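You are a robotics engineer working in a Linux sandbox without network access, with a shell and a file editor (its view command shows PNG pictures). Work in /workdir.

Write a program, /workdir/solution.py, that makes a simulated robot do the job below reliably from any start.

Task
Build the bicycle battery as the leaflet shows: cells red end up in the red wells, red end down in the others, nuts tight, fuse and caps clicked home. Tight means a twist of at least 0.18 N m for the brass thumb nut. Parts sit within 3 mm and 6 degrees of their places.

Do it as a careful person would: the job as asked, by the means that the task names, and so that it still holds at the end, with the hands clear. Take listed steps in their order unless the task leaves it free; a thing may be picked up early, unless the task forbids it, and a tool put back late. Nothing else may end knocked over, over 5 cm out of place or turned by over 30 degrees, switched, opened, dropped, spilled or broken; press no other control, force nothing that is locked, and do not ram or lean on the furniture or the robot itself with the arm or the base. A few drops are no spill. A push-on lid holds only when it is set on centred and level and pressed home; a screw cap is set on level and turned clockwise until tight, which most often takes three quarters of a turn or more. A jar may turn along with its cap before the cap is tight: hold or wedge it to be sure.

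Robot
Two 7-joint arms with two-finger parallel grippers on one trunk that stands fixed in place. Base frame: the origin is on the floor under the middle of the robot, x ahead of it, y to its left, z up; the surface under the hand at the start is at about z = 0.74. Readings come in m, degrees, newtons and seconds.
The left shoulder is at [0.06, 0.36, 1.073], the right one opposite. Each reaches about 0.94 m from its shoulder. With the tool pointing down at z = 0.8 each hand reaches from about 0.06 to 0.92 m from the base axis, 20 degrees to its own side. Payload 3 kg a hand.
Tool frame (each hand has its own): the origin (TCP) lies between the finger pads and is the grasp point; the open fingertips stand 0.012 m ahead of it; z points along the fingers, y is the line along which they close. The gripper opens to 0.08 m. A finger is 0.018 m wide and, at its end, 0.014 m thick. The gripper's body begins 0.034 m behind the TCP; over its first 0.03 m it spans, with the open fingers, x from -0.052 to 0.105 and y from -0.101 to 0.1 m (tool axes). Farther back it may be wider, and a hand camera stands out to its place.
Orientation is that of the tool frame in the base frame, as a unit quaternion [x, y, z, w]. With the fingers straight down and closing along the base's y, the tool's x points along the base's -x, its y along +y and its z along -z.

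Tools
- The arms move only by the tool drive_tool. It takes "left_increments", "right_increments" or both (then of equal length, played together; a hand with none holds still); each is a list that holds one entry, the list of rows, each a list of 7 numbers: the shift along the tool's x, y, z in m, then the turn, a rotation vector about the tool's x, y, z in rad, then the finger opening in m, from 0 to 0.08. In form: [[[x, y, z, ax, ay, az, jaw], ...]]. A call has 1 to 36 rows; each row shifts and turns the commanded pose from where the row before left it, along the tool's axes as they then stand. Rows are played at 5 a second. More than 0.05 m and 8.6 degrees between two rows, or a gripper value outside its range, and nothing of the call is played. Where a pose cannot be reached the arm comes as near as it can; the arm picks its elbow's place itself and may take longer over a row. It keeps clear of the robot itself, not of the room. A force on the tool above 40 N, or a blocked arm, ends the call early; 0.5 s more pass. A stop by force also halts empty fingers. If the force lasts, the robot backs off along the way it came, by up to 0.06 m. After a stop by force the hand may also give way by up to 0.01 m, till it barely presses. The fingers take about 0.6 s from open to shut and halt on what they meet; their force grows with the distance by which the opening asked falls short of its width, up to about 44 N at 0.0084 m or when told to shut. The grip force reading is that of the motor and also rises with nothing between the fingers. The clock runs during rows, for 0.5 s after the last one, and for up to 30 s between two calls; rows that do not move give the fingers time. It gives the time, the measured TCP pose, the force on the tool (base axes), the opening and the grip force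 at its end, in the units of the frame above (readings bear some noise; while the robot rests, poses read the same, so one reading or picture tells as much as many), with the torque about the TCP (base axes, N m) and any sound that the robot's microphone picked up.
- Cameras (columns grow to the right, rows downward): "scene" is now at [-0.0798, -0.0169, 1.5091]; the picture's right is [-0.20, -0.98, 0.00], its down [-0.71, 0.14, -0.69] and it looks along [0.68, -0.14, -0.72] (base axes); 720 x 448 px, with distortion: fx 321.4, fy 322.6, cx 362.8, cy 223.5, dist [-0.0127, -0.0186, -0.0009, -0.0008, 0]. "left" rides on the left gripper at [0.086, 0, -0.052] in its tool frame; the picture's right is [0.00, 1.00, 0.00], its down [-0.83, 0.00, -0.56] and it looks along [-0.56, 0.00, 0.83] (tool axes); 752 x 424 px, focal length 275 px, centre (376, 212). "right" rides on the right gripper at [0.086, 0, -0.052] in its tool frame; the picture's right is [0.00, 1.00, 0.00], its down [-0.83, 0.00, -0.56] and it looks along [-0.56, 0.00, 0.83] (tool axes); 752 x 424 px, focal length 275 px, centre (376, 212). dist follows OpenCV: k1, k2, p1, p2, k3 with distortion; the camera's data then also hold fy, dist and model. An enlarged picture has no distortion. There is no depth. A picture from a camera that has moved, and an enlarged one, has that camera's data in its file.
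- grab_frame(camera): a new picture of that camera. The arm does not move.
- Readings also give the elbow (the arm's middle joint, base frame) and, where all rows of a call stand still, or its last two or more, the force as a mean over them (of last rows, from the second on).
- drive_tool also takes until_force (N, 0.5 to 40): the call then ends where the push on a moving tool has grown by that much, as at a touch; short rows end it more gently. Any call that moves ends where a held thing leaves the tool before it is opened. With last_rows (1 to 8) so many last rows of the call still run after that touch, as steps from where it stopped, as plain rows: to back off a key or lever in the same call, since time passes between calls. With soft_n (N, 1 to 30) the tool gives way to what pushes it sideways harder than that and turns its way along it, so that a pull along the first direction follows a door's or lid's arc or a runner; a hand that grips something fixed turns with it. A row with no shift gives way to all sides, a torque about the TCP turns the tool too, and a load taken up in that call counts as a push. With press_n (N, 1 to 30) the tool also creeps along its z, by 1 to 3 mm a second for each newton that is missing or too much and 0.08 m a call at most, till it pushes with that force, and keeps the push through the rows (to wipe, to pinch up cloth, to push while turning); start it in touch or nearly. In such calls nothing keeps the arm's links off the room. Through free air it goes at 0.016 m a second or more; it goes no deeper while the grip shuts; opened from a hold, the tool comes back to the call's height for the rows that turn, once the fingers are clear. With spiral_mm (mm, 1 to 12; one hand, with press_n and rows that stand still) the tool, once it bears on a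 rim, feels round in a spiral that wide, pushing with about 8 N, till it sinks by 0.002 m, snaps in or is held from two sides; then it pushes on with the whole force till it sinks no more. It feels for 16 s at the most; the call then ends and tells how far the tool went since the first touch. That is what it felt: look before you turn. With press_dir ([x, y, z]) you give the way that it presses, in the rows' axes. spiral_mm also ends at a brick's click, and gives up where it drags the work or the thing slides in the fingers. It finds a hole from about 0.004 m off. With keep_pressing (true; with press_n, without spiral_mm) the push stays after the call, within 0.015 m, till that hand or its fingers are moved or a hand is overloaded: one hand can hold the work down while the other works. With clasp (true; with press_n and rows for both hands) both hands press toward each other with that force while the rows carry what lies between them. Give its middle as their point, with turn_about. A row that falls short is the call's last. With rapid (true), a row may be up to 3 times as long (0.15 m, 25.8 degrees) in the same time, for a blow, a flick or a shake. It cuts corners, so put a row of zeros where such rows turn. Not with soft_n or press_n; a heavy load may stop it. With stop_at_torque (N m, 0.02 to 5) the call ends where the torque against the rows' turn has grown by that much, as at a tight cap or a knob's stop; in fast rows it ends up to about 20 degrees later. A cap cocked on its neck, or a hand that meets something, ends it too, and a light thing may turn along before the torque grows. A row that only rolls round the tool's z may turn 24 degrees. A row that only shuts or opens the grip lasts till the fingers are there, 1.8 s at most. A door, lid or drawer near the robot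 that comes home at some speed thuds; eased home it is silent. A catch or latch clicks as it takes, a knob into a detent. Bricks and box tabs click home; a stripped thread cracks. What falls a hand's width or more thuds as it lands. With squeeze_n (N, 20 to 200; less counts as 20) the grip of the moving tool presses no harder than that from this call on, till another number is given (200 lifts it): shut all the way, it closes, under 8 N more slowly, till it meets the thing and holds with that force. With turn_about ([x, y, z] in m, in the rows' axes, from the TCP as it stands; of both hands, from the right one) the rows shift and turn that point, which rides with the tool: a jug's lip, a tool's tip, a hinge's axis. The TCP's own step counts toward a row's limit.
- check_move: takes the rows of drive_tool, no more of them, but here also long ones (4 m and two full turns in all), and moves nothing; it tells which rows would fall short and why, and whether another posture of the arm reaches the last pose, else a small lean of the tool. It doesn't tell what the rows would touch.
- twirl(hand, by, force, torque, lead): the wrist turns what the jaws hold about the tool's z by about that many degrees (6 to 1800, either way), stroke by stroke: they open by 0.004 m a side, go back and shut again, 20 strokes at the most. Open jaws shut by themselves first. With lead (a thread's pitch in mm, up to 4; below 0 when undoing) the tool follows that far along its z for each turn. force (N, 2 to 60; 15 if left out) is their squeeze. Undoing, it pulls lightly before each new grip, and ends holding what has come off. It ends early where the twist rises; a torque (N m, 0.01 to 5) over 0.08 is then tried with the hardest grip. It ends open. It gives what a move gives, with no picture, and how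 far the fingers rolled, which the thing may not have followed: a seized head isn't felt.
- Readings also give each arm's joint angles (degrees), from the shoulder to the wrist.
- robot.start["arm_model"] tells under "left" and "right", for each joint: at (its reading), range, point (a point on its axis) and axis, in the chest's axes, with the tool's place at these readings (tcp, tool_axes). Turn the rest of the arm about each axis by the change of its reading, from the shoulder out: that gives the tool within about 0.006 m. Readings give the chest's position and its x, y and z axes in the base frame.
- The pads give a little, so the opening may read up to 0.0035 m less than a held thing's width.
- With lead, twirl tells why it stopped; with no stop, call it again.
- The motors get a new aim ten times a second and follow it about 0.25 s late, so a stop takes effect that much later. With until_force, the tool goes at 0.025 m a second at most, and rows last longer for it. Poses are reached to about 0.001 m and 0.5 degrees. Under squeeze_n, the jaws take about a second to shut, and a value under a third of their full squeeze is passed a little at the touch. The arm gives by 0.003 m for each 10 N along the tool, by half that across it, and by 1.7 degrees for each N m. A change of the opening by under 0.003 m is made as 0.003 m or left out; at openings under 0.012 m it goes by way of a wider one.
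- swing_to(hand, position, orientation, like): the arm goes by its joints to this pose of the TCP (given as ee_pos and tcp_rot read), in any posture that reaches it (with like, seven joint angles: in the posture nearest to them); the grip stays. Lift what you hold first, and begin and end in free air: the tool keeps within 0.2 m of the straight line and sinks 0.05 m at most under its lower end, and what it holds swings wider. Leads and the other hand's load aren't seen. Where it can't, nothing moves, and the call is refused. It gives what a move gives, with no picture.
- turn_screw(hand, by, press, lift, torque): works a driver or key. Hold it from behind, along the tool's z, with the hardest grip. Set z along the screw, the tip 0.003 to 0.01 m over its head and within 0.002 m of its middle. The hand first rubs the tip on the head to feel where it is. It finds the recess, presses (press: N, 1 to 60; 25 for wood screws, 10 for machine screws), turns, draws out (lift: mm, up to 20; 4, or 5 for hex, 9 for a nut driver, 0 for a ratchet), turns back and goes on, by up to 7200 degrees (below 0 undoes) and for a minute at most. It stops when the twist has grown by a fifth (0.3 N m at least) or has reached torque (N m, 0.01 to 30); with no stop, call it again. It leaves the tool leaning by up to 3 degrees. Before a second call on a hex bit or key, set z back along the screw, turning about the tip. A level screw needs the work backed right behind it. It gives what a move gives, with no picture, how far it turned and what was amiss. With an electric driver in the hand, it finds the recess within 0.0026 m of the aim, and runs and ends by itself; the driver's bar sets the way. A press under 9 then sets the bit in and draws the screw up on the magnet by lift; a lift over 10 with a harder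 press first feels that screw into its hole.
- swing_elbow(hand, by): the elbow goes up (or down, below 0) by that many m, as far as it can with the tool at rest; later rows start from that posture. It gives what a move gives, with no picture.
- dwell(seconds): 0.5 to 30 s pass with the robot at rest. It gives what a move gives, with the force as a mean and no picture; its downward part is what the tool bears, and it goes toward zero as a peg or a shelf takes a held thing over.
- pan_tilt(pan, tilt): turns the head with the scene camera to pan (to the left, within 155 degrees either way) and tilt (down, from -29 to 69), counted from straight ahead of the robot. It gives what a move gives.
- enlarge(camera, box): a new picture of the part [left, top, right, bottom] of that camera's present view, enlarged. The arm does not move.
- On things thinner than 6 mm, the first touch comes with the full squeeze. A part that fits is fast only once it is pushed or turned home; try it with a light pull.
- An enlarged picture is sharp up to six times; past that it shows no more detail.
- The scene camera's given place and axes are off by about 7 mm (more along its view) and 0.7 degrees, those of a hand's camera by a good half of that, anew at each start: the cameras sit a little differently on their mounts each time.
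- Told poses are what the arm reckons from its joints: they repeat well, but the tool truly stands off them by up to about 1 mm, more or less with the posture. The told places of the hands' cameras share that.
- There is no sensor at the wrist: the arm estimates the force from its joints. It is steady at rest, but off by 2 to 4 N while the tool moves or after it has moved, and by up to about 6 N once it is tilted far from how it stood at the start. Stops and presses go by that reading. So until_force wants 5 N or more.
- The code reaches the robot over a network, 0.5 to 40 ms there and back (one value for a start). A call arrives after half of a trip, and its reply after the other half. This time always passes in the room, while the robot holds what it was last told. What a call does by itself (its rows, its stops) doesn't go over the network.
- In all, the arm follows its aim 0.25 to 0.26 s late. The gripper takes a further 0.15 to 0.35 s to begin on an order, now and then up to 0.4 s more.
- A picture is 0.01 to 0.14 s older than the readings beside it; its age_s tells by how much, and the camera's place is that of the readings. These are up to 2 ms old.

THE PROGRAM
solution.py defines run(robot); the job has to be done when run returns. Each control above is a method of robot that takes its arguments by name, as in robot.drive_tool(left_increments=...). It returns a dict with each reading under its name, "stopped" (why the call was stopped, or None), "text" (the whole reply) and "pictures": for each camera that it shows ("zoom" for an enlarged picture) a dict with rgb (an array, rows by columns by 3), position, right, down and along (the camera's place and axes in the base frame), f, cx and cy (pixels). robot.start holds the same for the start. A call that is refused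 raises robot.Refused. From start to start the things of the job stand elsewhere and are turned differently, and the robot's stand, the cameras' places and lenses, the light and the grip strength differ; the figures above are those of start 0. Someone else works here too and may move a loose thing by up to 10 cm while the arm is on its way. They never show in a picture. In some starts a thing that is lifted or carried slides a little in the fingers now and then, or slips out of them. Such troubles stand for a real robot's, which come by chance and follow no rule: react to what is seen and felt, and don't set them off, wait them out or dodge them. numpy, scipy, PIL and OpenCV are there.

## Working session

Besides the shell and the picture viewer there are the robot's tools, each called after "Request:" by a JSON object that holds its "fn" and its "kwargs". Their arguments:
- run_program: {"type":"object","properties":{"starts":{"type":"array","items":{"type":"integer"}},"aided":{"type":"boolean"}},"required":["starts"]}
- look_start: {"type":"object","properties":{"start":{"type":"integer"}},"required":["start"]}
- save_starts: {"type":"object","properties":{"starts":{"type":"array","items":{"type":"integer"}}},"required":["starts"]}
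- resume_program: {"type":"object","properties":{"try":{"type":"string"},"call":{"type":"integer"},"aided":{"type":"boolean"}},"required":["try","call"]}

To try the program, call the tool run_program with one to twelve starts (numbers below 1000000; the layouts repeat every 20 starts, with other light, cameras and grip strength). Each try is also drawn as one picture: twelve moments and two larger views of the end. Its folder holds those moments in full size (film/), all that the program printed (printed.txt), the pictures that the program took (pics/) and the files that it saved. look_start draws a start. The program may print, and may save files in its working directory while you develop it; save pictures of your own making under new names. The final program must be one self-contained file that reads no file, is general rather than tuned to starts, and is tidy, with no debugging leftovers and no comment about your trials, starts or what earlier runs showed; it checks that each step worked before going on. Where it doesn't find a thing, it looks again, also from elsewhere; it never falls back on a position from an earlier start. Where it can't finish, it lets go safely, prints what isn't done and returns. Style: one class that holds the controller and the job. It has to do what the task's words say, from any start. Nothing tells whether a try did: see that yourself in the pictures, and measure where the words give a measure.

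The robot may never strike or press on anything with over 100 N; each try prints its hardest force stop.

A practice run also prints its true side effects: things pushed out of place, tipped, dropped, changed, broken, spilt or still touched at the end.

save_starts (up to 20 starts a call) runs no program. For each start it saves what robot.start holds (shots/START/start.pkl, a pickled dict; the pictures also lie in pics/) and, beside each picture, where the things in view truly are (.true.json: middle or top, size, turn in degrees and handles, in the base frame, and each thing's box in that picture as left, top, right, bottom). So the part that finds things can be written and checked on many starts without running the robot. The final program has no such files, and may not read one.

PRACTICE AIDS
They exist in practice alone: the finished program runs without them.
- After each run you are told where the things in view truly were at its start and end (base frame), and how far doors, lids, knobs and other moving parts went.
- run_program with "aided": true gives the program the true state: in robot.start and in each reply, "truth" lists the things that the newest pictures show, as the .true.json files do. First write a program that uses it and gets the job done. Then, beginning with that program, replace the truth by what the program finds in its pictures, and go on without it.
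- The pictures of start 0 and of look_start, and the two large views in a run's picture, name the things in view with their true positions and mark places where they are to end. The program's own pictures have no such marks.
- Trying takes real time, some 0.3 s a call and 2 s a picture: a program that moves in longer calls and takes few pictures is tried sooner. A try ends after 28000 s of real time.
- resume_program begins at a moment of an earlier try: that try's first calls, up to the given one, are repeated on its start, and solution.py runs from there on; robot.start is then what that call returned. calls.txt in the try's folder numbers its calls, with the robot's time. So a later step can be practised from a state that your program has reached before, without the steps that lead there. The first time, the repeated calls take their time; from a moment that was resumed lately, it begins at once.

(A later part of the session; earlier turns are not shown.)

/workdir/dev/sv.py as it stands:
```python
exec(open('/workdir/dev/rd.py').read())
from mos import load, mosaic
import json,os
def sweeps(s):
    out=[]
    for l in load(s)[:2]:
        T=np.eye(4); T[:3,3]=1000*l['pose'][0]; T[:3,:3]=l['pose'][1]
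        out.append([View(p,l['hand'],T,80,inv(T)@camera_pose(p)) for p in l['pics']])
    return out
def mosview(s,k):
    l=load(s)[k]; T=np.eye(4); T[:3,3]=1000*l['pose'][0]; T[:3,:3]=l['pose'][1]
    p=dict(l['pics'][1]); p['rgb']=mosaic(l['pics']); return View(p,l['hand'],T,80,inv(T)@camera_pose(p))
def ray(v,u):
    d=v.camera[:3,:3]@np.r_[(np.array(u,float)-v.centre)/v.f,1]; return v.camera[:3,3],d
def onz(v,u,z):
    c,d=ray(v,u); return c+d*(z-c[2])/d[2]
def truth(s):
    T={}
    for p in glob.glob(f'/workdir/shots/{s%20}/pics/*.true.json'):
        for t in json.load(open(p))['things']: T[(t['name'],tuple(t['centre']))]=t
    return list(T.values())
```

```bash
cd /workdir; sed -n 330,640p src/e_job.py
```

```text
        self.identify()
        self.calibrated = True

    def locate_battery(self, hand, kind):
        """Looks at the battery. Gives its pose by the part on which a part of this kind sits."""
        view = self.close_up(hand, (self.base, self.battery()))
        others = [thing.body for thing in self.things] + [self.held_body()] * self.holds(hand)
        whole = fit([view], self.battery(), self.base, (3, 3, 0.3, 0.05, 0.05, 2), 4, others)
        if whole.support < 0.35:
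            raise Trouble("the battery is not where it was seen")
        parts = [(name, placed(SHAPE[name], seat)) for name, seat in [("base", at())] + self.built]
        host = SITS_ON.get(kind, "base")
        others += [(whole.pose, shape) for name, shape in parts if name != host]
        found = fit([view], dict(parts)[host], whole.pose, (0.6, 0.6, 0.2, 0.05, 0.05, 0.4), 1.2, others)
        self.base = at(*whole.pose[:2, 3], TABLE, yaw_of(whole.pose))
        return at(*found.pose[:2, 3], TABLE, yaw_of(found.pose))

    # ------------------------------------------------------------------------------- planning

    def ways(self, kind, frames, holds, terrain, aim, spare=0):
        """For each hand and grip, the best way to "take", "leave" or "seat" a part in one of these poses."""
        handling, options, best = HANDLING[kind], [], {}
        easy_lift, most_slant = (handling.drop, handling.lean) if aim == "seat" else (handling.slack, 50)
        most_lift = (10 if aim == "leave" else easy_lift) + spare
        wound = 170 if (aim, kind) == ("seat", "nut") else 0
        for index, grip in enumerate(holds):
            tools = [(frame, frame @ grip.tool) for frame in frames if slant_of(frame @ grip.tool) <= most_slant
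                     and in_bounds(carry(frame @ grip.tool, (0, 0, -200)))]
            if not tools:
                continue
            slants = np.radians([slant_of(tool) for _, tool in tools])
            floor = np.maximum(TABLE + 13 * np.cos(slants) + 8 * np.sin(slants) - [t[2, 3] for _, t in tools], 0)
            points = hand_points(min(grip.width + handling.play, 80))
            lifts = np.array([terrain.lift([tool for _, tool in tools], points, margin) for margin in MARGINS])
            costs = np.array(list(MARGINS.values()))[:, None] + 2 * (lifts - floor) / (easy_lift + 2) + 5 * slants
            costs[lifts > floor + most_lift] = np.inf
            options += [(index, Way(cost.min() + grip.cost, frame, tool, lift[cost.argmin()]))
                        for (frame, tool), cost, lift in zip(tools, costs.T, lifts.T) if cost.min() < np.inf]
        for hand, arm in self.arm.items() if options else []:
            tools = [raised(way.tool, lift) for _, way in options for lift in (way.lift, 965 - way.tool[2, 3])]
            rooms = arm.solve(tools)[1].reshape(-1, 2).min(1)
            for (index, way), room in zip(options, rooms):
                wrist = abs(arm.heading(way.tool) - arm.bearing(way.tool) - wound)
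                cost = way.cost + max(0, 25 - room) / 4 + wrist / 60 + self.setbacks(hand, way.tool)
                if room > 6 and ((hand, index) not in best or cost < best[hand, index].cost):
                    best[hand, index] = way._replace(cost=cost)
        return best

    def setbacks(self, hand, tool):
        """The cost of a hand's having failed or given up at this place, the more so in much the same attitude."""
        return sum(4 + 10 * (norm(twist(inv(other) @ tool)[3:]) < 20)
                   for one, other in self.balked if one == hand and norm((other - tool)[:2, 3]) < 25)

    def ways_at(self, frame, holds, terrain, aim):
        kind = self.todo[0][0]
        return self.ways(kind, [frame @ turn for turn in symmetries(kind)], holds, terrain, aim)

    def seat_costs(self):
        """For each hand and grip, what it costs to put the next part on a seat."""
        terrain, costs = self.terrain(), {}
        for kind, seat in self.seats():
            for key, way in self.ways_at(self.base @ seat, grips(kind), terrain, "seat").items():
                costs[key] = min(costs.get(key, np.inf), way.cost)
        return costs

    def free_places(self, kind):
        """A few places on the table, apart from each other, with room for a part."""
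        room = CELL * cv2.distanceTransform(np.uint8(self.free & (self.terrain().height <= TABLE)), cv2.DIST_L2, 5)
        size = max(math.hypot(SHAPE[kind][0].half_x, SHAPE[kind][0].half_y), 25)
        merit = np.where(room > size + 12, np.minimum(room - size, 60), -np.inf)
        merit -= np.linalg.norm(PLACES - (480, 0), axis=2) / 6
        places = []
        while merit.max() > -np.inf and len(places) < 4:
            place = PLACES[np.unravel_index(merit.argmax(), MAP_SIZE)]
            places.append(at(*place, TABLE))
            merit[np.linalg.norm(PLACES - place, axis=2) < 110] = -np.inf
        return places

    def rests(self):
        """Poses in which the next part can be left on the table."""
        kind = self.todo[0][0]
        lies = [] if kind == "fuse" else [at(yaw=yaw) for yaw in range(0, 180, 180 if SHAPE[kind][0].round else 45)]
        lies += [at(yaw=yaw) @ tipped(kind, by) for by in TIPPED.get(kind, ()) for yaw in range(0, 360, 45)]
        return [place @ lie for place in self.free_places(kind) for lie in lies]

    def relays(self, costs):
        """Each rest with the cost of going on from it. Lowers the grips' costs by going over rests."""
        kind, terrain, frames = self.todo[0][0], self.terrain(), self.rests()
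        takes = [self.ways_at(landed(kind, frame), grips(kind), terrain, "take") for frame in frames]
        leaves = [self.ways_at(frame, grips(kind), terrain, "leave") for frame in frames]
        for _ in range(3):
            onward = [min((way.cost + costs.get(key, np.inf) + 15 for key, way in ways.items()), default=np.inf)
                      for ways in takes]
            for ways, cost in zip(leaves, onward):
                for key, way in ways.items():
                    costs[key] = min(costs.get(key, np.inf), way.cost + cost)
        return frames, onward

    def load_way(self, frames, aim):
        """The best way to bring the load into one of these poses, or None."""
        hand, kind, held, width = self.load
        return self.ways(kind, frames, [Grip(inv(held), width, 0)], self.terrain(), aim, spare=1).get((hand, 0))

    # --------------------------------------------------------------------------- taking a part

    def best_pick(self):
        """The part, hand, grip and way that do the next step most easily, or None. Strays come first."""
        holds, onward = grips(self.todo[0][0]), self.seat_costs()
        picks = [(thing, key, way) for thing in self.loose()
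                 for key, way in self.ways_at(thing.pose, holds, self.terrain(thing), "take").items()]
        if picks and not any(way.cost + onward.get(key, np.inf) < 40 for _, key, way in picks):
            self.relays(onward)
        totals = [way.cost + onward.get(key, 0 if thing.is_fallen_cover else np.inf) + 3 * (key[0] not in self.out)
                  - 100 * (thing.spread is ASKEW) for thing, key, way in picks]
        if min(totals, default=np.inf) == np.inf:
            return None
        thing, (hand, index), way = picks[np.argmin(totals)]
        return thing, hand, holds[index], way

    def look_closely(self, hand, thing, views):
        """Takes one more picture of a part and corrects its pose by all of them."""
        views.append(self.close_up(hand, thing.body, rim=6 if views else 18))
        found = thing.inspect(views, self.bodies(thing), *(2, 0) if views[1:] else (5, 12))
        newest = fit(views[-1:], thing.shape, found.pose, [0.5] * 6, 0.6, self.bodies(thing))
        if (found.support < 0.45 or newest.support < 0.35 or not has_its_colour(thing.kind, found.pose, views[-1])
                or self.trust(Thing(thing.kind, found.pose)) == 0):
            self.doubts.append(thing)
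            raise Trouble("it is not where it was seen")
        thing.pose = found.pose

    def visit(self, thing):
        """Looks at a part from right over it."""
        above = Grip(at(z=CLEAR + 20) @ downward(), 70, 0)
        frames = [at(*thing.middle[:2], 0, yaw) for yaw in FULL_TURN]
        ways = self.ways(thing.kind, frames, [above], self.terrain(), "take")
        if ways:
            (hand, _), way = min(ways.items(), key=lambda item: item[1].cost)
            self.travel(hand, way.tool, jaw=80)
            self.look_closely(hand, thing, [])

    def take(self):
        pick = self.best_pick()
        if pick is None:
            for thing in self.loose():
                self.visit(thing)
            pick = self.best_pick()
        if pick is None:
            if any(self.nudge(thing) for thing in self.loose()):
                raise Trouble("it had to be pushed into the open")
            if any(self.make_room(thing) for thing in self.loose()):
                raise Trouble("there was no room around it")
            self.doubts += self.loose()
            raise Trouble("no hand can take it")
        thing, hand, grip, way = pick
        thing.pose, views = way.frame, []
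        self.travel(hand, way.tool, jaw=grip.width + HANDLING[thing.kind].play)
        for height in (25, 0):
            self.look_closely(hand, thing, views)
            way = self.ways(thing.kind, [thing.pose], [grip], self.terrain(thing), "take").get((hand, 0))
            if way is None:
                return
            self.lower(hand, raised(way.tool, way.lift + height), force=10 if height else 7)
        if thing.is_fallen_cover:
            self.stand_up(hand, thing)
            raise Trouble("it had to be stood up")
        self.grasp(hand, thing, grip)
        self.put()

    def stand_up(self, hand, cover):
        """Rolls the cover upright by its posts, within the place where it lies; they alone would not bear it.

        It pivots in the fingers at first. Then the hand turns along, as far as there is room.
        """
        ahead, posts, side = cover.pose[:3, 2], carry(cover.pose, (0, 0, 111)), SHAPE["cover"][0].half_y
        axis, tool, opening = np.cross(ahead, (0, 0, 1)), self.tcp(hand), self.jaw[hand]
        for turn in (62, 47, 32, 17):
            poses = []
            for angle in range(0, 91, 3):
                out, up, _ = carry(at(yaw=angle), (111, side, 0))
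                place = posts + min(0, out + 2 * side - 111) * ahead + (0, 0, up - side)
                poses.append(pose(place, axis * max(0, angle + turn - 90)) @ at(*-posts) @ tool)
            if (self.arm[hand].solve(poses)[1].min() > 6
                    and self.terrain(cover).lift(poses[10:], hand_points(opening), 5).max() == 0):
                break
        self.things.remove(cover)
        self.set_jaw(hand, 0, squeeze_n=20)
        self.play(hand, poses + poses[-1:], until_force=15)
        self.set_jaw(hand, opening)

    def nudges(self, thing):
        """Ways to push a part to where it can be taken: the cost, the hand, and the tool's first and last pose.

        A plate that stands on its edge falls over when it is pushed from the side; the board must fall face up.
        """
        kind, shell, terrain, whole = thing.kind, thing.shell, self.terrain(thing), self.terrain()
        low, high, core = shell[:, 2].min(), shell[:, 2].max(), shell + (thing.middle - shell) * (0.4, 0.4, 0)
        on_edge = kind in ("holder", "board") and tilt_of(thing.pose) > 60
        lying = at(*thing.middle[:2], TABLE, yaw_of(thing.pose @ at(yaw=90)) + 90) if on_edge else thing.pose
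        tips = [Grip(downward(yaw, lean) @ at(z=-12), -HANDLING[kind].play, 0)
                for yaw in range(0, 360, 30) for lean in (0, 25, -25, 45, -45)]
        for yaw in FULL_TURN:
            ahead = at(*thing.middle[:2], max(low + min((high - low) / 3, 7), high - 30), yaw)
            facing = ahead[:3, 0] @ thing.pose[:3, 2] if on_edge else 0
            shifts = [at(*ahead[:2, 0] * far) for far in range(10, 141, 10)]
            open_way = np.cumprod(terrain.lift(shifts, core, 0) < 4).sum()
            if open_way < 4 or kind == "board" and facing > 0.1:
                continue
            behind = ahead @ at(carry(inv(ahead), shell)[:, 0].min() - 18)
            pushes = self.ways(kind, [behind], tips, whole, "take")
            for count in range(4, open_way + 1, 5) if pushes else []:
                end = shifts[count - 1]
                takes = self.ways_at(end @ lying, grips(kind), terrain, "take").values()
                place = map_index(carry(end, thing.middle))
                if not takes or not self.free[place] or self.inland[place] < 60:
                    continue
                cost = min(take.cost for take in takes) + count / 2 - 20 * abs(facing)
                for (hand, _), way in pushes.items():
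                    tools = [shift @ raised(way.tool, way.lift) for shift in [at(), *shifts[:count + 1]]]
                    if terrain.lift(tools, hand_points(0), 2).max() < 1:
                        yield way.cost + cost, hand, tools[0], tools[-1]

    def nudge(self, thing):
        """Pushes a part into the open with the shut fingers. Tells whether there was a way to."""
        for _, hand, first, last in sorted(self.nudges(thing), key=lambda push: push[0]):
            if self.arm[hand].solve([last])[1][0] > 3:
                self.travel(hand, first, jaw=0)
                self.lower(hand, first, force=7)
                self.things.remove(thing)
                self.move(hand, last, step=5, until_force=8)
                return True
        return False

    def slides(self, thing):
        """Ways to slide the battery or its loose cover off a part: cost, what, its shift, the hand, grip and way."""
        battery, grip = Thing("base", self.base, shape=self.battery()), grips("cover")[0]
        covers = [one for one in self.things if one.kind == "cover" and one is not thing and tilt_of(one.pose) < 5]
        for one in [battery, *covers]:
            if thing.gap_to(one.shell) > 70:
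                continue
            frame, holds = one.pose, [grip]
            if one is battery and any(kind == "cover" for kind, _ in self.built):
                frame = frame @ dict(self.built)["cover"]
            elif one is battery:
                frame = min((frame @ at(e * STUD_X) for e in ENDS), key=lambda stud: norm(stud[:3, 3] - thing.middle))
                holds = [Grip(at(z=106) @ downward(yaw), 8, 0) for yaw in (0, 90)]
            ways = self.ways("cover", [frame, frame @ at(yaw=180)], holds, self.terrain(), "take")
            around = Terrain([other.body for other in [battery, *self.things] if other is not one], self.wood, WOOD_TOP)
            core = carry(one.pose, outline([box(172, 54, 3, 100)], np.zeros(3), 4)[0])
            for yaw, ((hand, index), way) in product(FULL_TURN, ways.items()):
                for far in range(10, 121, 10):
                    shift = at(*at(yaw=yaw)[:2, 0] * far)
                    if (around.lift([shift], core, 0 if far < 30 else 5)[0] > 0
                            or around.lift([shift @ way.tool], hand_points(80), 5)[0] > 0
                            or self.inland[map_index(carry(shift, core))].min() < 20):
                        break
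                    gain = min(thing.gap_to(carry(shift, one.shell)), 80) - thing.gap_to(one.shell)
                    if gain > 20:
                        yield way.cost + far / 2 - gain, one, shift, hand, holds[index], way

    def make_room(self, thing):
        """Slides the battery or its loose cover away from a part. Tells whether there was a way to."""
        for _, one, shift, hand, grip, way in sorted(self.slides(thing), key=lambda slide: slide[0]):
            if self.arm[hand].solve([shift @ way.tool])[1][0] > 6:
                self.travel(hand, way.tool, jaw=grip.width + HANDLING["cover"].play)
                self.lower(hand, way.tool)
                self.set_jaw(hand, 0, squeeze_n=40)
                self.move(hand, shift @ self.tcp(hand), step=5, until_force=20)
                self.set_jaw(hand, grip.width + HANDLING["cover"].play)
                one.pose = shift @ one.pose
                self.base = one.pose if one.kind == "base" else self.base
                return True
        return False

    def grasp(self, hand, thing, grip):
        """Shuts the jaws on a part and measures how it sits in them, while it still stands."""
        self.set_jaw(hand, 0, squeeze_n=HANDLING[thing.kind].squeeze)
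        if not 0.4 * grip.width < self.opening(hand) < grip.width + 3:
            self.balked.append((hand, self.tcp(hand)))
            self.doubts.append(thing)
            self.set_jaw(hand, grip.width + HANDLING[thing.kind].play)
            raise Trouble("the jaws didn't take it")
        view, tilt = self.close_up(hand, thing.body), 3 if thing.spread is ASKEW else 0.3
        aside = (inv(view.tcp) @ thing.pose @ grip.tool)[1, 3]
        best = centred = Fit(at(*-aside * view.tcp[:3, 1]) @ thing.pose, 0.3, 0)
        for turn in (0, 22, -22) if self.opening(hand) < grip.width - 3.5 else [0]:
            if best.support < 0.6:
                guess = at(*thing.middle, turn) @ at(*-thing.middle) @ centred.pose
                found = fit([view], thing.shape, guess, (2, 2, tilt, tilt, tilt, 4), 3, self.bodies(thing))
                best = found if found.support > best.support + 0.1 and found.count > FEW else best
        self.things.remove(thing)
        self.astray = True
        self.load = Load(hand, thing.kind, inv(view.tcp) @ best.pose, self.opening(hand))
        if self.inland[map_index(thing.middle)] < 90:
            self.leave_edge(hand)
        self.rise(hand)

    def leave_edge(self, hand):
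        """Draws the load away from the table's edge, just over the things there, before it is lifted high."""
        start, arm, terrain = self.tcp(hand), self.arm[hand], self.terrain()
        goals = [at(*shift) @ start for shift in ring(100, 0, 16)]
        lifts = [terrain.lift(arm.path(start, goal, 10), self.bulk(hand), 12).max() + 20 for goal in goals]
        goal, lift = max(zip(goals, lifts), key=lambda way: self.inland[map_index(way[0][:3, 3])] - way[1])
        if lift < 70 and arm.solve([raised(goal, lift)])[1][0] > 6:
            self.move(hand, raised(start, 3), raised(start, 8), raised(start, lift), raised(goal, lift), step=20)
            self.check_load()

    def check_load(self):
        if self.load and self.opening(self.load.hand) < self.load.width - 4:
            self.load = None
            raise Trouble("it slipped out of the fingers")
```

```bash
cd /workdir; sed -n 640,923p src/e_job.py
```

```text
    def measure_load(self):
        """Follows the load if it has slid in the fingers. Tells whether it is found there, or hidden by them."""
        guess, shape = self.held_body()
        view, others = self.close_up(self.load.hand, (guess, shape), rim=10), self.bodies()
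        best = steady = fit([view], shape, guess, (0.15, 0.3, 0.15, 0.4, 0.15, 0.3), 1, others, view.tcp)
        if steady.count < FEW:
            best = steady = Fit(guess, 0.5 + steady.support / 2, 0)
        for slide, turn in product((0, 5), (0, 6, -6, 15, -15)):
            if best.support < 0.8:
                slid = view.tcp @ pose((0, 0, slide), (0, turn, 0)) @ self.load.pose
                found = fit([view], shape, slid, (3, 0.3, 2, 0.5, 3, 0.5), 3, others, view.tcp)
                if found.support > max(best.support, steady.support + 0.1) and found.count > FEW:
                    best = found
        if best.support > 0.4:
            self.load = self.load._replace(pose=inv(view.tcp) @ best.pose)
        return best.support > 0.4

    # -------------------------------------------------------------------------- putting it down

    def put(self):
        kind = self.load.kind
        ways = [(self.load_way([self.base @ step[1] @ turn for turn in symmetries(kind)], "seat"), step)
                for step in self.seats()]
        ways = [(way, step) for way, step in ways if way]
        if ways:
            self.insert(*min(ways, key=lambda pair: pair[0].cost))
        else:
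            self.set_down(*self.relays(self.seat_costs()))

    def set_down(self, frames, onward=None):
        """Leaves the load on the table in the handiest of these poses, or else as it hangs from the upright hand."""
        hand, kind, held, _ = self.load
        ways = [self.load_way([frame @ turn for turn in symmetries(kind)], "leave") for frame in frames]
        totals = [way.cost + cost if way else np.inf for way, cost in zip(ways, onward or [0] * len(ways))]
        if min(totals, default=np.inf) < np.inf:
            way = ways[np.argmin(totals)]
        else:
            lie = raised(downward() @ held, -Thing(kind, downward() @ held).shell[:, 2].min())
            frames = [place @ at(yaw=yaw) @ lie for place in self.free_places(kind) for yaw in FULL_TURN]
            way = self.load_way(frames, "leave")
        if way is None:
            raise Trouble("there is no place for it")
        self.travel(hand, way.tool)
        self.lower(hand, raised(way.tool, way.lift + 12))
        self.move(hand, raised(way.tool, way.lift + 4), raised(way.tool, way.lift), step=3, until_force=6)
        self.check_load()
        self.things.append(Thing(kind, landed(kind, way.frame)))
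        self.balked.append((hand, way.tool))
        self.astray = False
        self.let_go()
        self.rise(hand)

    def let_go(self):
        load, self.load = self.load, None
        if load:
            self.set_jaw(load.hand, load.width + HANDLING[load.kind].play)

    def peek(self, hand, tool, aside):
        """Goes to where the camera sees the battery past the load."""
        tools = [self.aloft(hand, self.base @ at(y=y) @ inv(self.base) @ tool) for y in {-aside, 0, aside}]
        lifts = self.terrain().lift(tools, self.bulk(hand), 10)
        tools = [raised(tool, lift) for tool, lift in zip(tools, lifts)]
        views = [View(self.lens[hand], hand, tool, self.load.width, self.mount[hand]) for tool in tools]
        seen = [len(view.edges(self.base, self.battery(), [(view.tcp @ self.load.pose, SHAPE[self.load.kind])])[0])
                for view in views]
        rooms = self.arm[hand].solve(tools)[1]
        self.travel(hand, tools[np.argmax(np.minimum(seen, 300) / 4 + np.minimum(rooms, 40) - 99 * (rooms < 3)
                                          - lifts / 4)])

    def insert(self, way, step):
        """Brings the load over its seat, by the camera, and lowers it onto it."""
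        hand, kind = self.load[:2]
        handling, target = HANDLING[kind], inv(self.base) @ way.frame
        self.peek(hand, way.tool, handling.aside)
        if not self.measure_load():
            self.set_down(self.rests())
            raise Trouble("it sits oddly in the fingers")
        for _ in range(1 if handling.aside else 2):
            way = self.load_way([self.locate_battery(hand, kind) @ target], "seat")
            if way is None:
                return
            if handling.aside:
                self.travel(hand, way.tool)
            if self.tcp(hand)[2, 3] > way.tool[2, 3] + handling.entry + 7:
                self.lower(hand, raised(way.tool, handling.entry + 4))
        self.heard = ""
        if kind == "fuse":
            self.plug_in(way)
        elif not self.push_in(way):
            raise Trouble("it didn't go in")
        if kind == "nut":
            self.screw_down(hand, step)
        self.let_go()
        self.confirm(hand, step)

    def plug_in(self, way):
        """Pushes the fuse into its narrow slot, harder each time till it snaps in."""
        hand, handling, tool = self.load.hand, HANDLING["fuse"], way.tool
        for more in (0, 3, 6):
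            self.move(hand, raised(tool, handling.entry + 3.5), step=3)
            tool = self.aim_at_slot(way.frame, tool)
            self.settle(hand, raised(tool, handling.entry + 2))
            self.move(hand, raised(tool, -16), step=1, until_force=handling.push + more)
            self.check_load()
            if self.clicked():
                return
            self.measure_load()

    def aim_at_slot(self, seat, tool):
        """Corrects the tool's pose at the fuse's seat by a close-up of the slot and the blades.

        The blades' distance from the camera is taken halfway between what was known and what they show.
        """
        (held, shape), socket = self.held_body(), placed(SHAPE["board"][1:3], at(z=-9.4))
        view = self.close_up(self.load.hand, (seat, socket), rim=12)
        ray = (held - view.camera)[:3, 3]
        guesses = [at(*ray * far / norm(ray)) @ held for far in (0, 2, -2, 4, -4)]
        blades = best_of(fit([view], shape[1:], guess, (10, 0.5, 10, 1, 1, 1), 0.6, [(guess, shape[:1])], view.tcp)
                         for guess in guesses)
        slot = fit([view], socket, seat, (1, 0.5, 0.5, 0.05, 0.05, 0.1), 1.5, [(held, shape)], seat)
        if slot.support < 0.7:
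            return tool
        if blades.support > 0.9 and blades.count > FEW:
            self.load = self.load._replace(pose=inv(view.tcp) @ at(*(blades.pose - held)[:3, 3] / 2) @ held)
        return at(*(slot.pose - seat)[:2, 3]) @ seat @ inv(self.load.pose)

    def push_in(self, way):
        """Lowers the load onto its seat, centring it anew if it catches. Tells whether it may be let go."""
        hand, kind = self.load[:2]
        handling, tight = HANDLING[kind], kind in SITS_ON
        top, end = handling.entry + 3, -16 if tight else way.lift or -2.5
        for _ in range(3):
            self.settle(hand, raised(way.tool, top))
            heights = {z for z in [*np.arange(top - 2, top - 11, -2), end + 4, end + 2] if end < z < top} | {end}
            self.move(hand, *[raised(way.tool, height) for height in sorted(heights, reverse=True)],
                      step=2 if tight else 5, until_force=handling.push)
            self.check_load()
            if tight and not self.clicked():
                self.measure_load()
            part = self.held_body()[0]
            height = (part - way.frame)[2, 3]
            if kind == "nut" and height < 3:
                raise Trouble("its thread doesn't catch")
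            guided = height < (handling.entry - 1.4 if tight else handling.drop + 2.5)
            if self.clicked() or guided and tilt_of(part) < 8:
                return True
            top = self.tcp(hand)[2, 3] - way.tool[2, 3] + 1
        return tight

    def confirm(self, hand, step):
        """Presses a part home where it needs that, and ticks its step off if it then sits right."""
        kind = step[0]
        self.rise(hand)
        for force in (24, 30, 35, 38, None):
            part = self.find_on_seat(hand, step, HANDLING[kind].entry / 2)
            if part is None:
                raise Trouble("it is not on its seat")
            height = (part - self.base @ step[1])[2, 3]
            if height < 2.9 and (kind not in SITS_ON or self.clicked() or force is None and height < 1):
                break
            if force is None or kind in ("nut", "spacer"):
                raise Trouble("it doesn't go down")
            if kind == "fuse" and (height > 3.7 or tilt_of(part) > 8):
                hand = self.straighten(hand, step)
            hand = self.press(hand, step, force)
        self.todo = [other for other in self.todo if other is not step]
        self.built.append(step)
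        self.mapped &= kind != "board"
        self.astray = False

    def find_on_seat(self, hand, step, likely):
        """The pose of a part on its seat, looked for there and at a likely height over it; None if it is not seen."""
        kind, seat = step[0], self.base @ step[1]
        view = self.close_up(hand, (seat, SHAPE[kind]), rim=20)
        rest = [other for other in [("base", at()), *self.built] if other is not step]
        others = [(self.base @ place, SHAPE[name]) for name, place in rest]
        others += [thing.body for thing in self.things] + [self.held_body()] * self.holds(hand)
        best = best_of(fit([view], SHAPE[kind], raised(seat, up), (0.6, 0.6, 3, 0.5, 0.5, 0.5), 2.5, others)
                       for up in (0, likely))
        if kind == "fuse" and best.support < 0.75:
            tipped = [seat @ pose((-tip / 12, 0, 4), (0, tip, 0)) for tip in (-24, -12, 12, 24)]
            best = best_of([best] + [fit([view], SHAPE[kind], one, (2, 2, 2, 5, 5, 5), 2.5, others) for one in tipped])
        return best.pose if best.support > 0.55 and has_its_colour(kind, best.pose, view) else None

    def hover(self, hand, step, grip):
        """Goes over a seat with this hand or, if need be, the other. Gives the hand and its pose for the grip."""
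        kind, seat = step
        ways = self.ways(kind, [self.base @ seat @ turn for turn in symmetries(kind)], [grip], self.terrain(), "seat")
        if not ways:
            raise Trouble("no hand can get at it")
        hand = hand if (hand, 0) in ways else next(iter(ways))[0]
        tool = inv(self.base) @ ways[hand, 0].tool
        self.travel(hand, self.base @ tool, jaw=40)
        return hand, self.locate_battery(hand, kind) @ tool

    def press(self, hand, step, force):
        """Pushes a part down with the shut fingers. Tells which hand did it."""
        top = max(prism.high for prism in SHAPE[step[0]] if prism.x == 0)
        hand, tool = self.hover(hand, step, Grip(at(z=top + 12) @ downward(90), -HANDLING[step[0]].play, 0))
        self.jaw[hand] = 0.0
        self.move(hand, raised(tool, self.tcp(hand)[2, 3] - tool[2, 3]), raised(tool, -22), step=2, until_force=force)
        self.jaw[hand] = 40.0
        self.rise(hand)
        return hand

    def straighten(self, hand, step):
        """Takes a fuse that stands high or tipped in its slot by its faces, then by its ends, and pushes it on."""
        body, handling = SHAPE["fuse"][0], HANDLING["fuse"]
        for yaw, width in ((0, 2 * body.half_y), (90, 2 * body.half_x)):
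            hand, tool = self.hover(hand, step, Grip(at(z=handling.height) @ downward(yaw), width, 0))
            self.lower(hand, raised(tool, handling.entry))
            self.set_jaw(hand, 0, squeeze_n=handling.squeeze)
            self.move(hand, raised(tool, -10), step=1, until_force=handling.push)
            self.set_jaw(hand, 40)
            self.rise(hand)
        return hand

    def search_seats(self):
        """Looks whether a part that went astray is on a seat, and goes on with it there. Tells if so."""
        kind = self.todo[0][0]
        for step in self.seats():
            self.things = [thing for thing in self.things if not thing.is_like(Thing(kind, self.base @ step[1]))]
            ways = self.ways_at(self.base @ step[1], grips(kind), self.terrain(), "seat")
            if ways:
                (hand, index), way = min(ways.items(), key=lambda item: item[1].cost)
                self.travel(hand, way.tool, jaw=grips(kind)[index].width + HANDLING[kind].play)
                self.locate_battery(hand, kind)
                if self.find_on_seat(hand, step, HANDLING[kind].entry) is not None:
                    if kind == "nut":
                        self.screw_down(hand, step)
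                    self.confirm(hand, step)
                    return True
        return False

    # ------------------------------------------------------------------------------- the nuts

    def roll(self, hand, start, axis, by, step, lead=0.0, **options):
        """Turns the tool from a pose clockwise about an upright axis, going down by the lead in each turn."""
        angles = np.linspace(0, by, math.ceil(abs(by) / step) + 1)
        poses = [at(*axis, -lead * a / 360, -a) @ at(*-axis) @ start for a in angles]
        return self.play(hand, poses + poses[-1:], **options)

    def screw_down(self, hand, step):
        """Turns a nut down its stud, stroke by stroke, till it is tight.

        The twist is the torque that goes when the jaws open. The fingers slide round a tight nut
        before the battery turns along.
        """
        for _ in range(16):
            if not self.load:
                self.regrip(hand, step)
            axis = self.held_body()[0][:2, 3]
            room = max(self.arm[hand].rolls(self.reading[hand + "_joint angles"])[1] - 25, 1)
            free = self.roll(hand, raised(self.tcp(hand), -0.7), axis, room, 12, THREAD, stop_at_torque=0.3)
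            if not free:
                self.roll(hand, self.tcp(hand), axis, 12, 3)
            torque = self.reading[hand + "_ft_torque"][2]
            self.let_go()
            if not free and torque - self.reading[hand + "_ft_torque"][2] > TIGHT:
                return
        raise Trouble("it doesn't get tight")

    def regrip(self, hand, step):
        """Winds the open hand back and takes the nut on its stud."""
        tool, handling = self.tcp(hand), HANDLING["nut"]
        back = self.arm[hand].rolls(self.reading[hand + "_joint angles"])[0] + 20
        self.roll(hand, tool, tool[:2, 3], min(back, -1), 23.9)
        seat = self.locate_battery(hand, "nut") @ step[1]
        nut = self.find_on_seat(hand, step, min((tool - seat)[2, 3] - handling.height, handling.entry))
        if nut is None:
            raise Trouble("it is not on its stud")
        nut = raised(seat, (nut - seat)[2, 3])
        goal = at(*nut[:3, 3] + (0, 0, handling.height)) @ downward(yaw_of(self.tcp(hand)))
        if self.tcp(hand)[2, 3] > goal[2, 3] + 4:
            self.lower(hand, raised(goal, 2))
        self.settle(hand, goal)
        self.set_jaw(hand, 0, squeeze_n=handling.squeeze)
        self.load = Load(hand, "nut", inv(self.tcp(hand)) @ nut, 2 * SHAPE["nut"][0].half_x)
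        self.check_load()


def run(robot):
    Job(robot).run()
```

```bash
cd /workdir; for s in 1002 1010; do echo "== $s"; grep -E "^[a-z ]+: |NUDGE|ROOM|DROPPED|twist" runs/064_start$s/log.txt | cut -c1-160 | head -44; done; cat dev/drop.py dev/drops.py
```

```text
== 1002
[105s c52] DROPPED red cell near [515.3  116.3  935.36]
red cell: it slipped (test)
red cell: it slipped out of the fingers
[276s c163] DROPPED red cell near [565.69 -92.24 954.97]
red cell: it slipped (test)
[384s c231] DROPPED blue cell near [ 550.39 -112.43  953.04]
blue cell: it slipped (test)
[482s c299] DROPPED spacer near [429.1  -35.3  845.82]
spacer: it slipped (test)
[575s c356] DROPPED spacer near [ 500.57 -127.48  924.48]
spacer: it slipped (test)
[667s c409] DROPPED holder near [ 447.25 -417.18  908.87]
holder: it slipped (test)
[768s c467] DROPPED board near [ 532.82 -397.56  907.84]
board: it slipped (test)
[899s c545] DROPPED fuse near [ 460.   -164.5   819.67]
fuse: it slipped (test)
fuse: it slipped out of the fingers
[1093s c655] DROPPED cover near [ 683.86 -223.01  985.88]
cover: it slipped (test)
cover: it didn't go in
[1412s c813] DROPPED nut near [462.91 -25.15 900.08]
nut: it slipped (test)
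      >> twist 0.00 [-0.1  -0.01  0.  ] yaw -72.1
      >> twist 0.07 [-0.2  -0.03  0.07] yaw -71.5
      >> twist -0.01 [-0.08 -0.18 -0.01] yaw -72.6
      >> twist 0.02 [-0.12  0.02  0.02] yaw -73.7
      >> twist -0.06 [ 0.12  0.03 -0.06] yaw -74.4
      >> twist -0.02 [-0.02 -0.01 -0.02] yaw -75.8
      >> twist 0.02 [ 0.02 -0.03  0.02] yaw -76.0
      >> twist 0.07 [ 0.05 -0.08  0.07] yaw -77.8
nut: the battery is not where it was seen
      >> twist 0.16 [0.06 0.06 0.16] yaw -85.7
      >> twist 0.14 [ 0.01 -0.06  0.14] yaw -85.9
nut: the battery is not where it was seen
      >> twist 0.14 [ 0.08 -0.17  0.14] yaw -97.4
nut: the battery is not where it was seen
      >> twist -0.01 [-0.11 -0.11 -0.01] yaw -14.4
nut: the battery is not where it was seen
      >> twist -0.10 [ 0.07  0.01 -0.1 ] yaw 58.8
      >> twist -0.04 [ 0.03  0.18 -0.04] yaw 59.6
nut: the battery is not where it was seen
      >> twist 0.05 [ 0.03 -0.08  0.05] yaw -12.4
nut: the battery is not where it was seen
== 1010
[106s c52] DROPPED red cell near [503.5  227.4  935.26]
red cell: it slipped (test)
[205s c117] DROPPED red cell near [546.52 100.   954.3 ]
red cell: it slipped (test)
[344s c197] DROPPED blue cell near [498.1  182.   897.14]
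blue cell: it slipped (test)
[470s c272] DROPPED spacer near [429.94 189.23 924.32]
spacer: it slipped (test)
[559s c326] DROPPED spacer near [435.9  378.1  924.24]
spacer: it slipped (test)
[642s c376] DROPPED holder near [ 464.2  -368.    860.54]
holder: it slipped (test)
[738s c432] DROPPED board near [665.2   -0.7  908.12]
board: it slipped (test)
board: it slipped out of the fingers
[914s c535] DROPPED fuse near [473.2  -72.   899.98]
fuse: it slipped (test)
[1042s c606] DROPPED cover near [ 648.79 -188.87  986.11]
cover: it slipped (test)
cover: it is not on its seat
[1161s c686] DROPPED nut near [427.4 107.6 805.4]
nut: it slipped (test)
      >> twist 0.02 [-0.01  0.    0.02] yaw 100.0
      >> twist -0.06 [-0.03  0.   -0.06] yaw 99.9
      >> twist -0.02 [ 0.    0.   -0.02] yaw 98.7
      >> twist -0.07 [-0.04 -0.11 -0.07] yaw 98.5
      >> twist -0.02 [ 0.   -0.06 -0.02] yaw 97.1
      >> twist -0.07 [-0.1   0.06 -0.07] yaw 97.4
      >> twist 0.19 [-0.04 -0.03  0.19] yaw 97.5
      >> twist 0.22 [ 0.03 -0.02  0.22] yaw 98.3
nut: it is not on its seat
      >> twist 0.24 [-0.04 -0.09  0.24] yaw 143.2
nut: the battery is not where it was seen
      >> twist 0.20 [0.02 0.26 0.2 ] yaw 98.8
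nut: the battery is not where it was seen
      >> twist -0.08 [-0.03 -0.05 -0.08] yaw 26.8
      >> twist 0.09 [ 0.16 -0.18  0.09] yaw 26.4
nut: the battery is not where it was seen
      >> twist 0.05 [-0.06  0.02  0.05] yaw 104.7
nut: the battery is not where it was seen
      >> twist 0.25 [-0.06 -0.02  0.25] yaw 49.5
nut: the battery is not where it was seen
      >> twist 0.07 [ 0.09 -0.14  0.07] yaw -24.8
nut: the battery is not where it was seen

RNG=np.random.default_rng(int(time.time()))
_play=Dev.play
def dplay(s,h,poses,**k):
    n=getattr(s,'drop',None)
    if n is not None and s.holds(h) and not k and s.jaw[h]==0:
        if len(poses)<=n+1: s.drop-=len(poses)-1
        else:
            s.drop=None; poses=poses[:n+3]
            moves=[twist(inv(a)@b) for a,b in zip([s.tcp(h),*poses],poses)]
            rows=[[*map(float,m[:3]/1000),*map(math.radians,m[3:]),0 if i<n else min(s.load.width+7,80)/1000] for i,m in enumerate(moves)]
            s.note(s.robot.drive_tool(**{h+'_increments':[rows[:36]]})); s.note(s.robot.dwell(seconds=1))
            s.p('DROPPED',s.load.kind,'near',poses[min(n,len(poses)-1)][:3,3]); s.load=None; raise Trouble('it slipped (test)')
    return _play(s,h,poses,**k)
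Dev.play=dplay
_pic=Dev.picture
def tpic(s,hand,window=None):
    return _pic(s,hand,window)
class Stop(Exception): pass
PLAN=['red cell','red cell','blue cell','spacer','spacer','holder','board','fuse','cover','nut','nut','cap','cap']
def EXPERIMENT(j):
    dropped=set(); adv,gr,cf=j.advance,j.grasp,j.confirm
    def front():
        if len(j.built)==len(PLAN): raise Stop
        kind=PLAN[len(j.built)]; j.todo=[x for x in j.todo if x[0]==kind]+[x for x in j.todo if x[0]!=kind]
    def confirm(h,step): j.drop=None; cf(h,step); front()
    def grasp(h,thing,grip):
        if len(j.built) not in dropped: dropped.add(len(j.built)); j.drop=int(RNG.integers(4,14))
        gr(h,thing,grip)
    j.confirm,j.grasp=confirm,grasp; front()
    try: j.run()
    except Stop: print('PART DONE')
```

```bash
cd /workdir; grep -h "twist" runs/060_start*/log.txt | awk '{print $3, $NF}' | awk '$1>0.12' | tr '\n' ';'
```

```text
0.33 -85.7;0.28 -86.1;0.13 86.9;0.23 87.5;0.30 88.3;0.19 96.4;0.13 95.0;0.34 94.7;0.41 93.2;0.28 50.9;0.57 47.4;0.33 20.8;0.22 22.8;0.28 22.7;0.35 149.0;0.17 149.2;0.30 150.5;0.14 -8.9;0.22 -9.0;0.25 -9.3;0.28 -8.6;0.15 -160.3;0.27 -160.3;0.23 -162.4;0.13 89.3;0.19 88.8;0.18 89.1;0.24 88.9;0.35 88.2;0.25 -105.8;0.30 -106.1;0.15 -105.3;0.21 -104.7;0.21 -104.4;0.36 -105.5;0.14 137.0;0.41 137.4;0.25 135.9;
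```

```bash
cd /workdir; for s in 1003 1009 1005 1012; do echo "== $s"; grep -E "^[a-z ]+: |NUDGE|ROOM|DROPPED|twist" runs/064_start$s/log.txt | cut -c1-160 | tail -16; done; cat dev/oj.py; cat dev/lg.py; ls runs/064_start1003
```

```text
== 1003
[105s c50] DROPPED red cell near [629.2 346.1 879. ]
red cell: it slipped (test)
[229s c123] DROPPED red cell near [581.1  294.17 954.33]
red cell: it slipped (test)
[342s c187] DROPPED blue cell near [669.75 225.71 953.22]
blue cell: it slipped (test)
[476s c268] DROPPED spacer near [555.94  53.16 924.1 ]
spacer: it slipped (test)
[590s c332] NUDGE spacer [556.15  70.8  748.32]
spacer: it had to be pushed into the open
[679s c375] DROPPED spacer near [366.8 149.1 758.4]
spacer: it slipped (test)
[727s c400] NUDGE spacer [364.72 133.52 747.89]
spacer: it had to be pushed into the open
== 1009
spacer: it slipped (test)
spacer: the battery is not where it was seen
spacer: it is not where it was seen
spacer: the right arm didn't get there
[971s c514] NUDGE spacer [ 474.11 -129.8   747.75]
[971s c514] ROOM spacer [ 474.11 -129.8   747.75]
spacer: no hand can take it
[1011s c536] NUDGE spacer [ 474.43 -129.81  747.93]
[1011s c536] ROOM spacer [ 474.43 -129.81  747.93]
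spacer: no hand can take it
[1126s c592] NUDGE spacer [ 474.55 -129.56  748.36]
[1126s c592] ROOM spacer [ 474.55 -129.56  748.36]
spacer: no hand can take it
spacer: it is not where it was seen
spacer: it is not where it was seen
spacer: it is not where it was seen
== 1005
[628s c344] DROPPED spacer near [542.2  244.5  844.92]
spacer: it slipped (test)
[719s c400] DROPPED spacer near [694.93  62.14 923.67]
spacer: it slipped (test)
spacer: something is in the way
[914s c496] DROPPED holder near [ 541.02 -200.36  908.35]
holder: it slipped (test)
[1000s c549] DROPPED board near [ 616.39 -298.61  907.24]
board: it slipped (test)
board: it is not where it was seen
board: it is not where it was seen
board: it is not where it was seen
board: it is not where it was seen
board: it is not where it was seen
board: it is not where it was seen
board: it is not where it was seen
== 1012
[765s c457] DROPPED board near [ 585.   -131.62  907.06]
board: it slipped (test)
[865s c519] NUDGE fuse [ 452.5  -211.57  742.87]
fuse: it had to be pushed into the open
fuse: something is in the way
[977s c581] DROPPED fuse near [ 507.4  -290.3   831.28]
fuse: it slipped (test)
[1018s c608] NUDGE fuse [ 505.65 -289.43  751.52]
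[1018s c608] ROOM fuse [ 505.65 -289.43  751.52]
fuse: no hand can take it
fuse: it is not where it was seen
fuse: it is not where it was seen
[1110s c670] NUDGE fuse [ 505.31 -289.1   751.4 ]
[1110s c670] ROOM fuse [ 505.31 -289.1   751.4 ]
fuse: no hand can take it
fuse: it is not where it was seen
import sys; sys.argv=['x']; exec(open('/workdir/dev/lg.py').read())
import time
def job(run,call=None,nsweeps=2):
    R=Run(run); c,tag,blob=[s for s in R.states if call is None or s[0]==call][-1]; st=pickle.loads(zlib.decompress(blob))
    j=Job.__new__(Job); j.__dict__.update({k:v for k,v in st.items() if k not in('things','built','load')})
    j.things=[Thing(k,p,ASKEW if a else LEVEL) for k,p,a in st['things']]; j.built=[STEPS[i] for i in st['built']]; j.todo=[x for i,x in enumerate(STEPS) if i not in st['built']]
    j.load=st['load'] and Load(*st['load']); j.balked=[]; j.doubts=[]
    start=pickle.load(open('/workdir/shots/0/start.pkl','rb')); j.arm={h:Arm(start['arm_model'][h],pose(1000*np.array(start['chest position']))) for h in HANDS}
    N=5 if int(run[:3])<26 else 7
    ns=[n for n,v in enumerate(R.views) if v['call']<=c and v['tag'] in('run','skip','EXPERIMENT')][-N*nsweeps:]
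    j.sweeps=[[R.view(n,j.mount[R.views[n]['hand']]) for n in ns[i:i+N]] for i in range(0,len(ns),N)]
    return j
def show(j): print(' '.join(f"{t.kind[:3]}{t.quality*100:.0f}({t.middle[0]:.0f},{t.middle[1]:.0f},{t.middle[2]:.0f},t{tilt_of(t.pose):.0f})" for t in j.things))
def front(j,kind): j.todo=[x for x in j.todo if x[0]==kind]+[x for x in j.todo if x[0]!=kind]
def plan(j,thing):
    t=time.time(); front(j,thing.kind); onward=j.seat_costs(); holds=grips(thing.kind)
    picks=list(j.ways_at(thing.pose,holds,j.terrain(thing),'take').items()); relay=not any(k in onward for k,_ in picks)
    if relay: j.relays(onward)
    tot=[w.cost+onward.get(k,np.inf) for k,w in picks]
    if not picks: return 'NO PICK'
    k,w=picks[np.argmin(tot)]
    return f"{len(picks)} picks, best {min(tot):.0f} {k} slant {slant_of(w.tool):.0f} lift {w.lift:.1f} {'relay' if relay else ''} {time.time()-t:.0f}s"
def labelim(top,i):
    pal={'table':(0,90,0),'green':(0,255,0),'dark':(30,30,30),'red':(255,0,0),'orange':(255,140,0),'wood':(140,90,40),'brass':None,'yellow':(255,255,0),'blue':(0,120,255),'white':(255,255,255),'grey':(140,140,140)}
    L=top.labels[i]; im=np.full(L.shape+(3,),(90,0,90),np.uint8)
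    for n in ['grey','table','dark','green','red','wood','orange','blue','white','yellow']:
        im[L>>list(COLOURS).index(n)&1>0]=pal[n]
    return im
def crops(j,p,r=40,size=240):
    out=[]
    for views in j.sweeps:
        top=TopView(views)
        for i,v in list(enumerate(views))[1:]:
            u=v.project(np.array(p,float))
            if v.inside(u,10):
                h=r*v.f/norm(v.camera[:3,3]-p); M=np.array([[size/2/h,0,size/2-u[0]*size/2/h],[0,size/2/h,size/2-u[1]*size/2/h]])
                out+=[cv2.warpAffine(u8(v),M,(size,size),flags=cv2.INTER_CUBIC),cv2.warpAffine(labelim(top,i),M,(size,size),flags=cv2.INTER_NEAREST)]
    return out
def tmap(j,c,r=200,marks=()):
    T=j.terrain(); h=np.maximum(T.height,j.wood*WOOD_TOP)-TABLE
    im=cv2.applyColorMap(np.uint8(np.clip(np.sqrt(np.maximum(h,0))*20,0,255)),cv2.COLORMAP_TURBO)[...,::-1].copy(); im[(h<=0)&~j.free]=90
    for m in marks: i,k=map_index(np.array(m,float)); cv2.circle(im,(int(k),int(i)),2,(255,255,255),-1)
    i,k=map_index(np.array(c,float)); n=r//2; im=np.pad(im,((n,n),(n,n),(0,0)))[i:i+2*n,k:k+2*n][::-1,::-1]
    return cv2.resize(im,(380,380),interpolation=cv2.INTER_NEAREST)
exec(open('/workdir/dev/sv.py').read())
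import zlib,base64
class Run:
    def __init__(s,run):
        s.dir=glob.glob(f'/workdir/runs/{run}*')[0]; L=pickle.load(open(s.dir+'/log.pkl','rb')); s.views,s.fits,s.states=L['views'],L['fits'],L['states']
        for f in s.fits: f['shape']=[Prism(*p) for p in f['shape']]; f['bodies']=[(a,[Prism(*p) for p in b]) for a,b in f['bodies']]
    def view(s,n,mount=None):
        d=dict(s.views[n]); d['rgb']=cv2.imdecode(d['rgb'],1); v=mkview(d)
        if mount is not None: v.mount=mount
        if 'told' in d: v.mount=inv(v.tcp)@d['told']@v.mount
        return v
    def fv(s,k): return [s.view(n,s.fits[k]['mount']) for n in s.fits[k]['views']]
    def draw(s,k):
        f=s.fits[k]; v=s.fv(k)[-1]; im=u8(v); _,px,n=v.edges(f['pose'],f['shape'],f['bodies'])
        if len(px):
            off,ok=v.step_near(px,n,3)
            for u,g in zip(px,ok&(abs(off)<1.5)): cv2.circle(im,tuple(np.round(u*16).astype(int)),18,(0,255,255) if g else (255,0,255),-1,cv2.LINE_AA,4)
        return im
    def show(s,items,cols=2,scale=1):
        mont([u8(s.view(int(k[1:]))) if str(k)[0]=='v' else s.draw(int(k)) for k in items],'/workdir/v/a.png',cols=cols,scale=scale,labels=[k if str(k)[0]=='v' else f"#{k} {s.fits[int(k)]['tag']} {s.fits[int(k)]['support']:.2f}" for k in items])
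    def state(s,call): return [b for c,t,b in s.states if c==call][-1]
if __name__=='__main__' and len(sys.argv)>2 and sys.argv[0].endswith('lg.py'):
    R=Run(sys.argv[1])
    if sys.argv[2]=='state': open('/tmp/state.py','w').write('\nSTATE=%r\nCALL0=%s\n'%(base64.b64encode(R.state(int(sys.argv[3]))),sys.argv[3]))
    else: it=sys.argv[2:]; R.show(it,2 if len(it)<=6 else 3,1 if len(it)<=6 else .68)
calls.txt
film
film.png
log.pkl
log.txt
pics
printed.txt
solution.py
```

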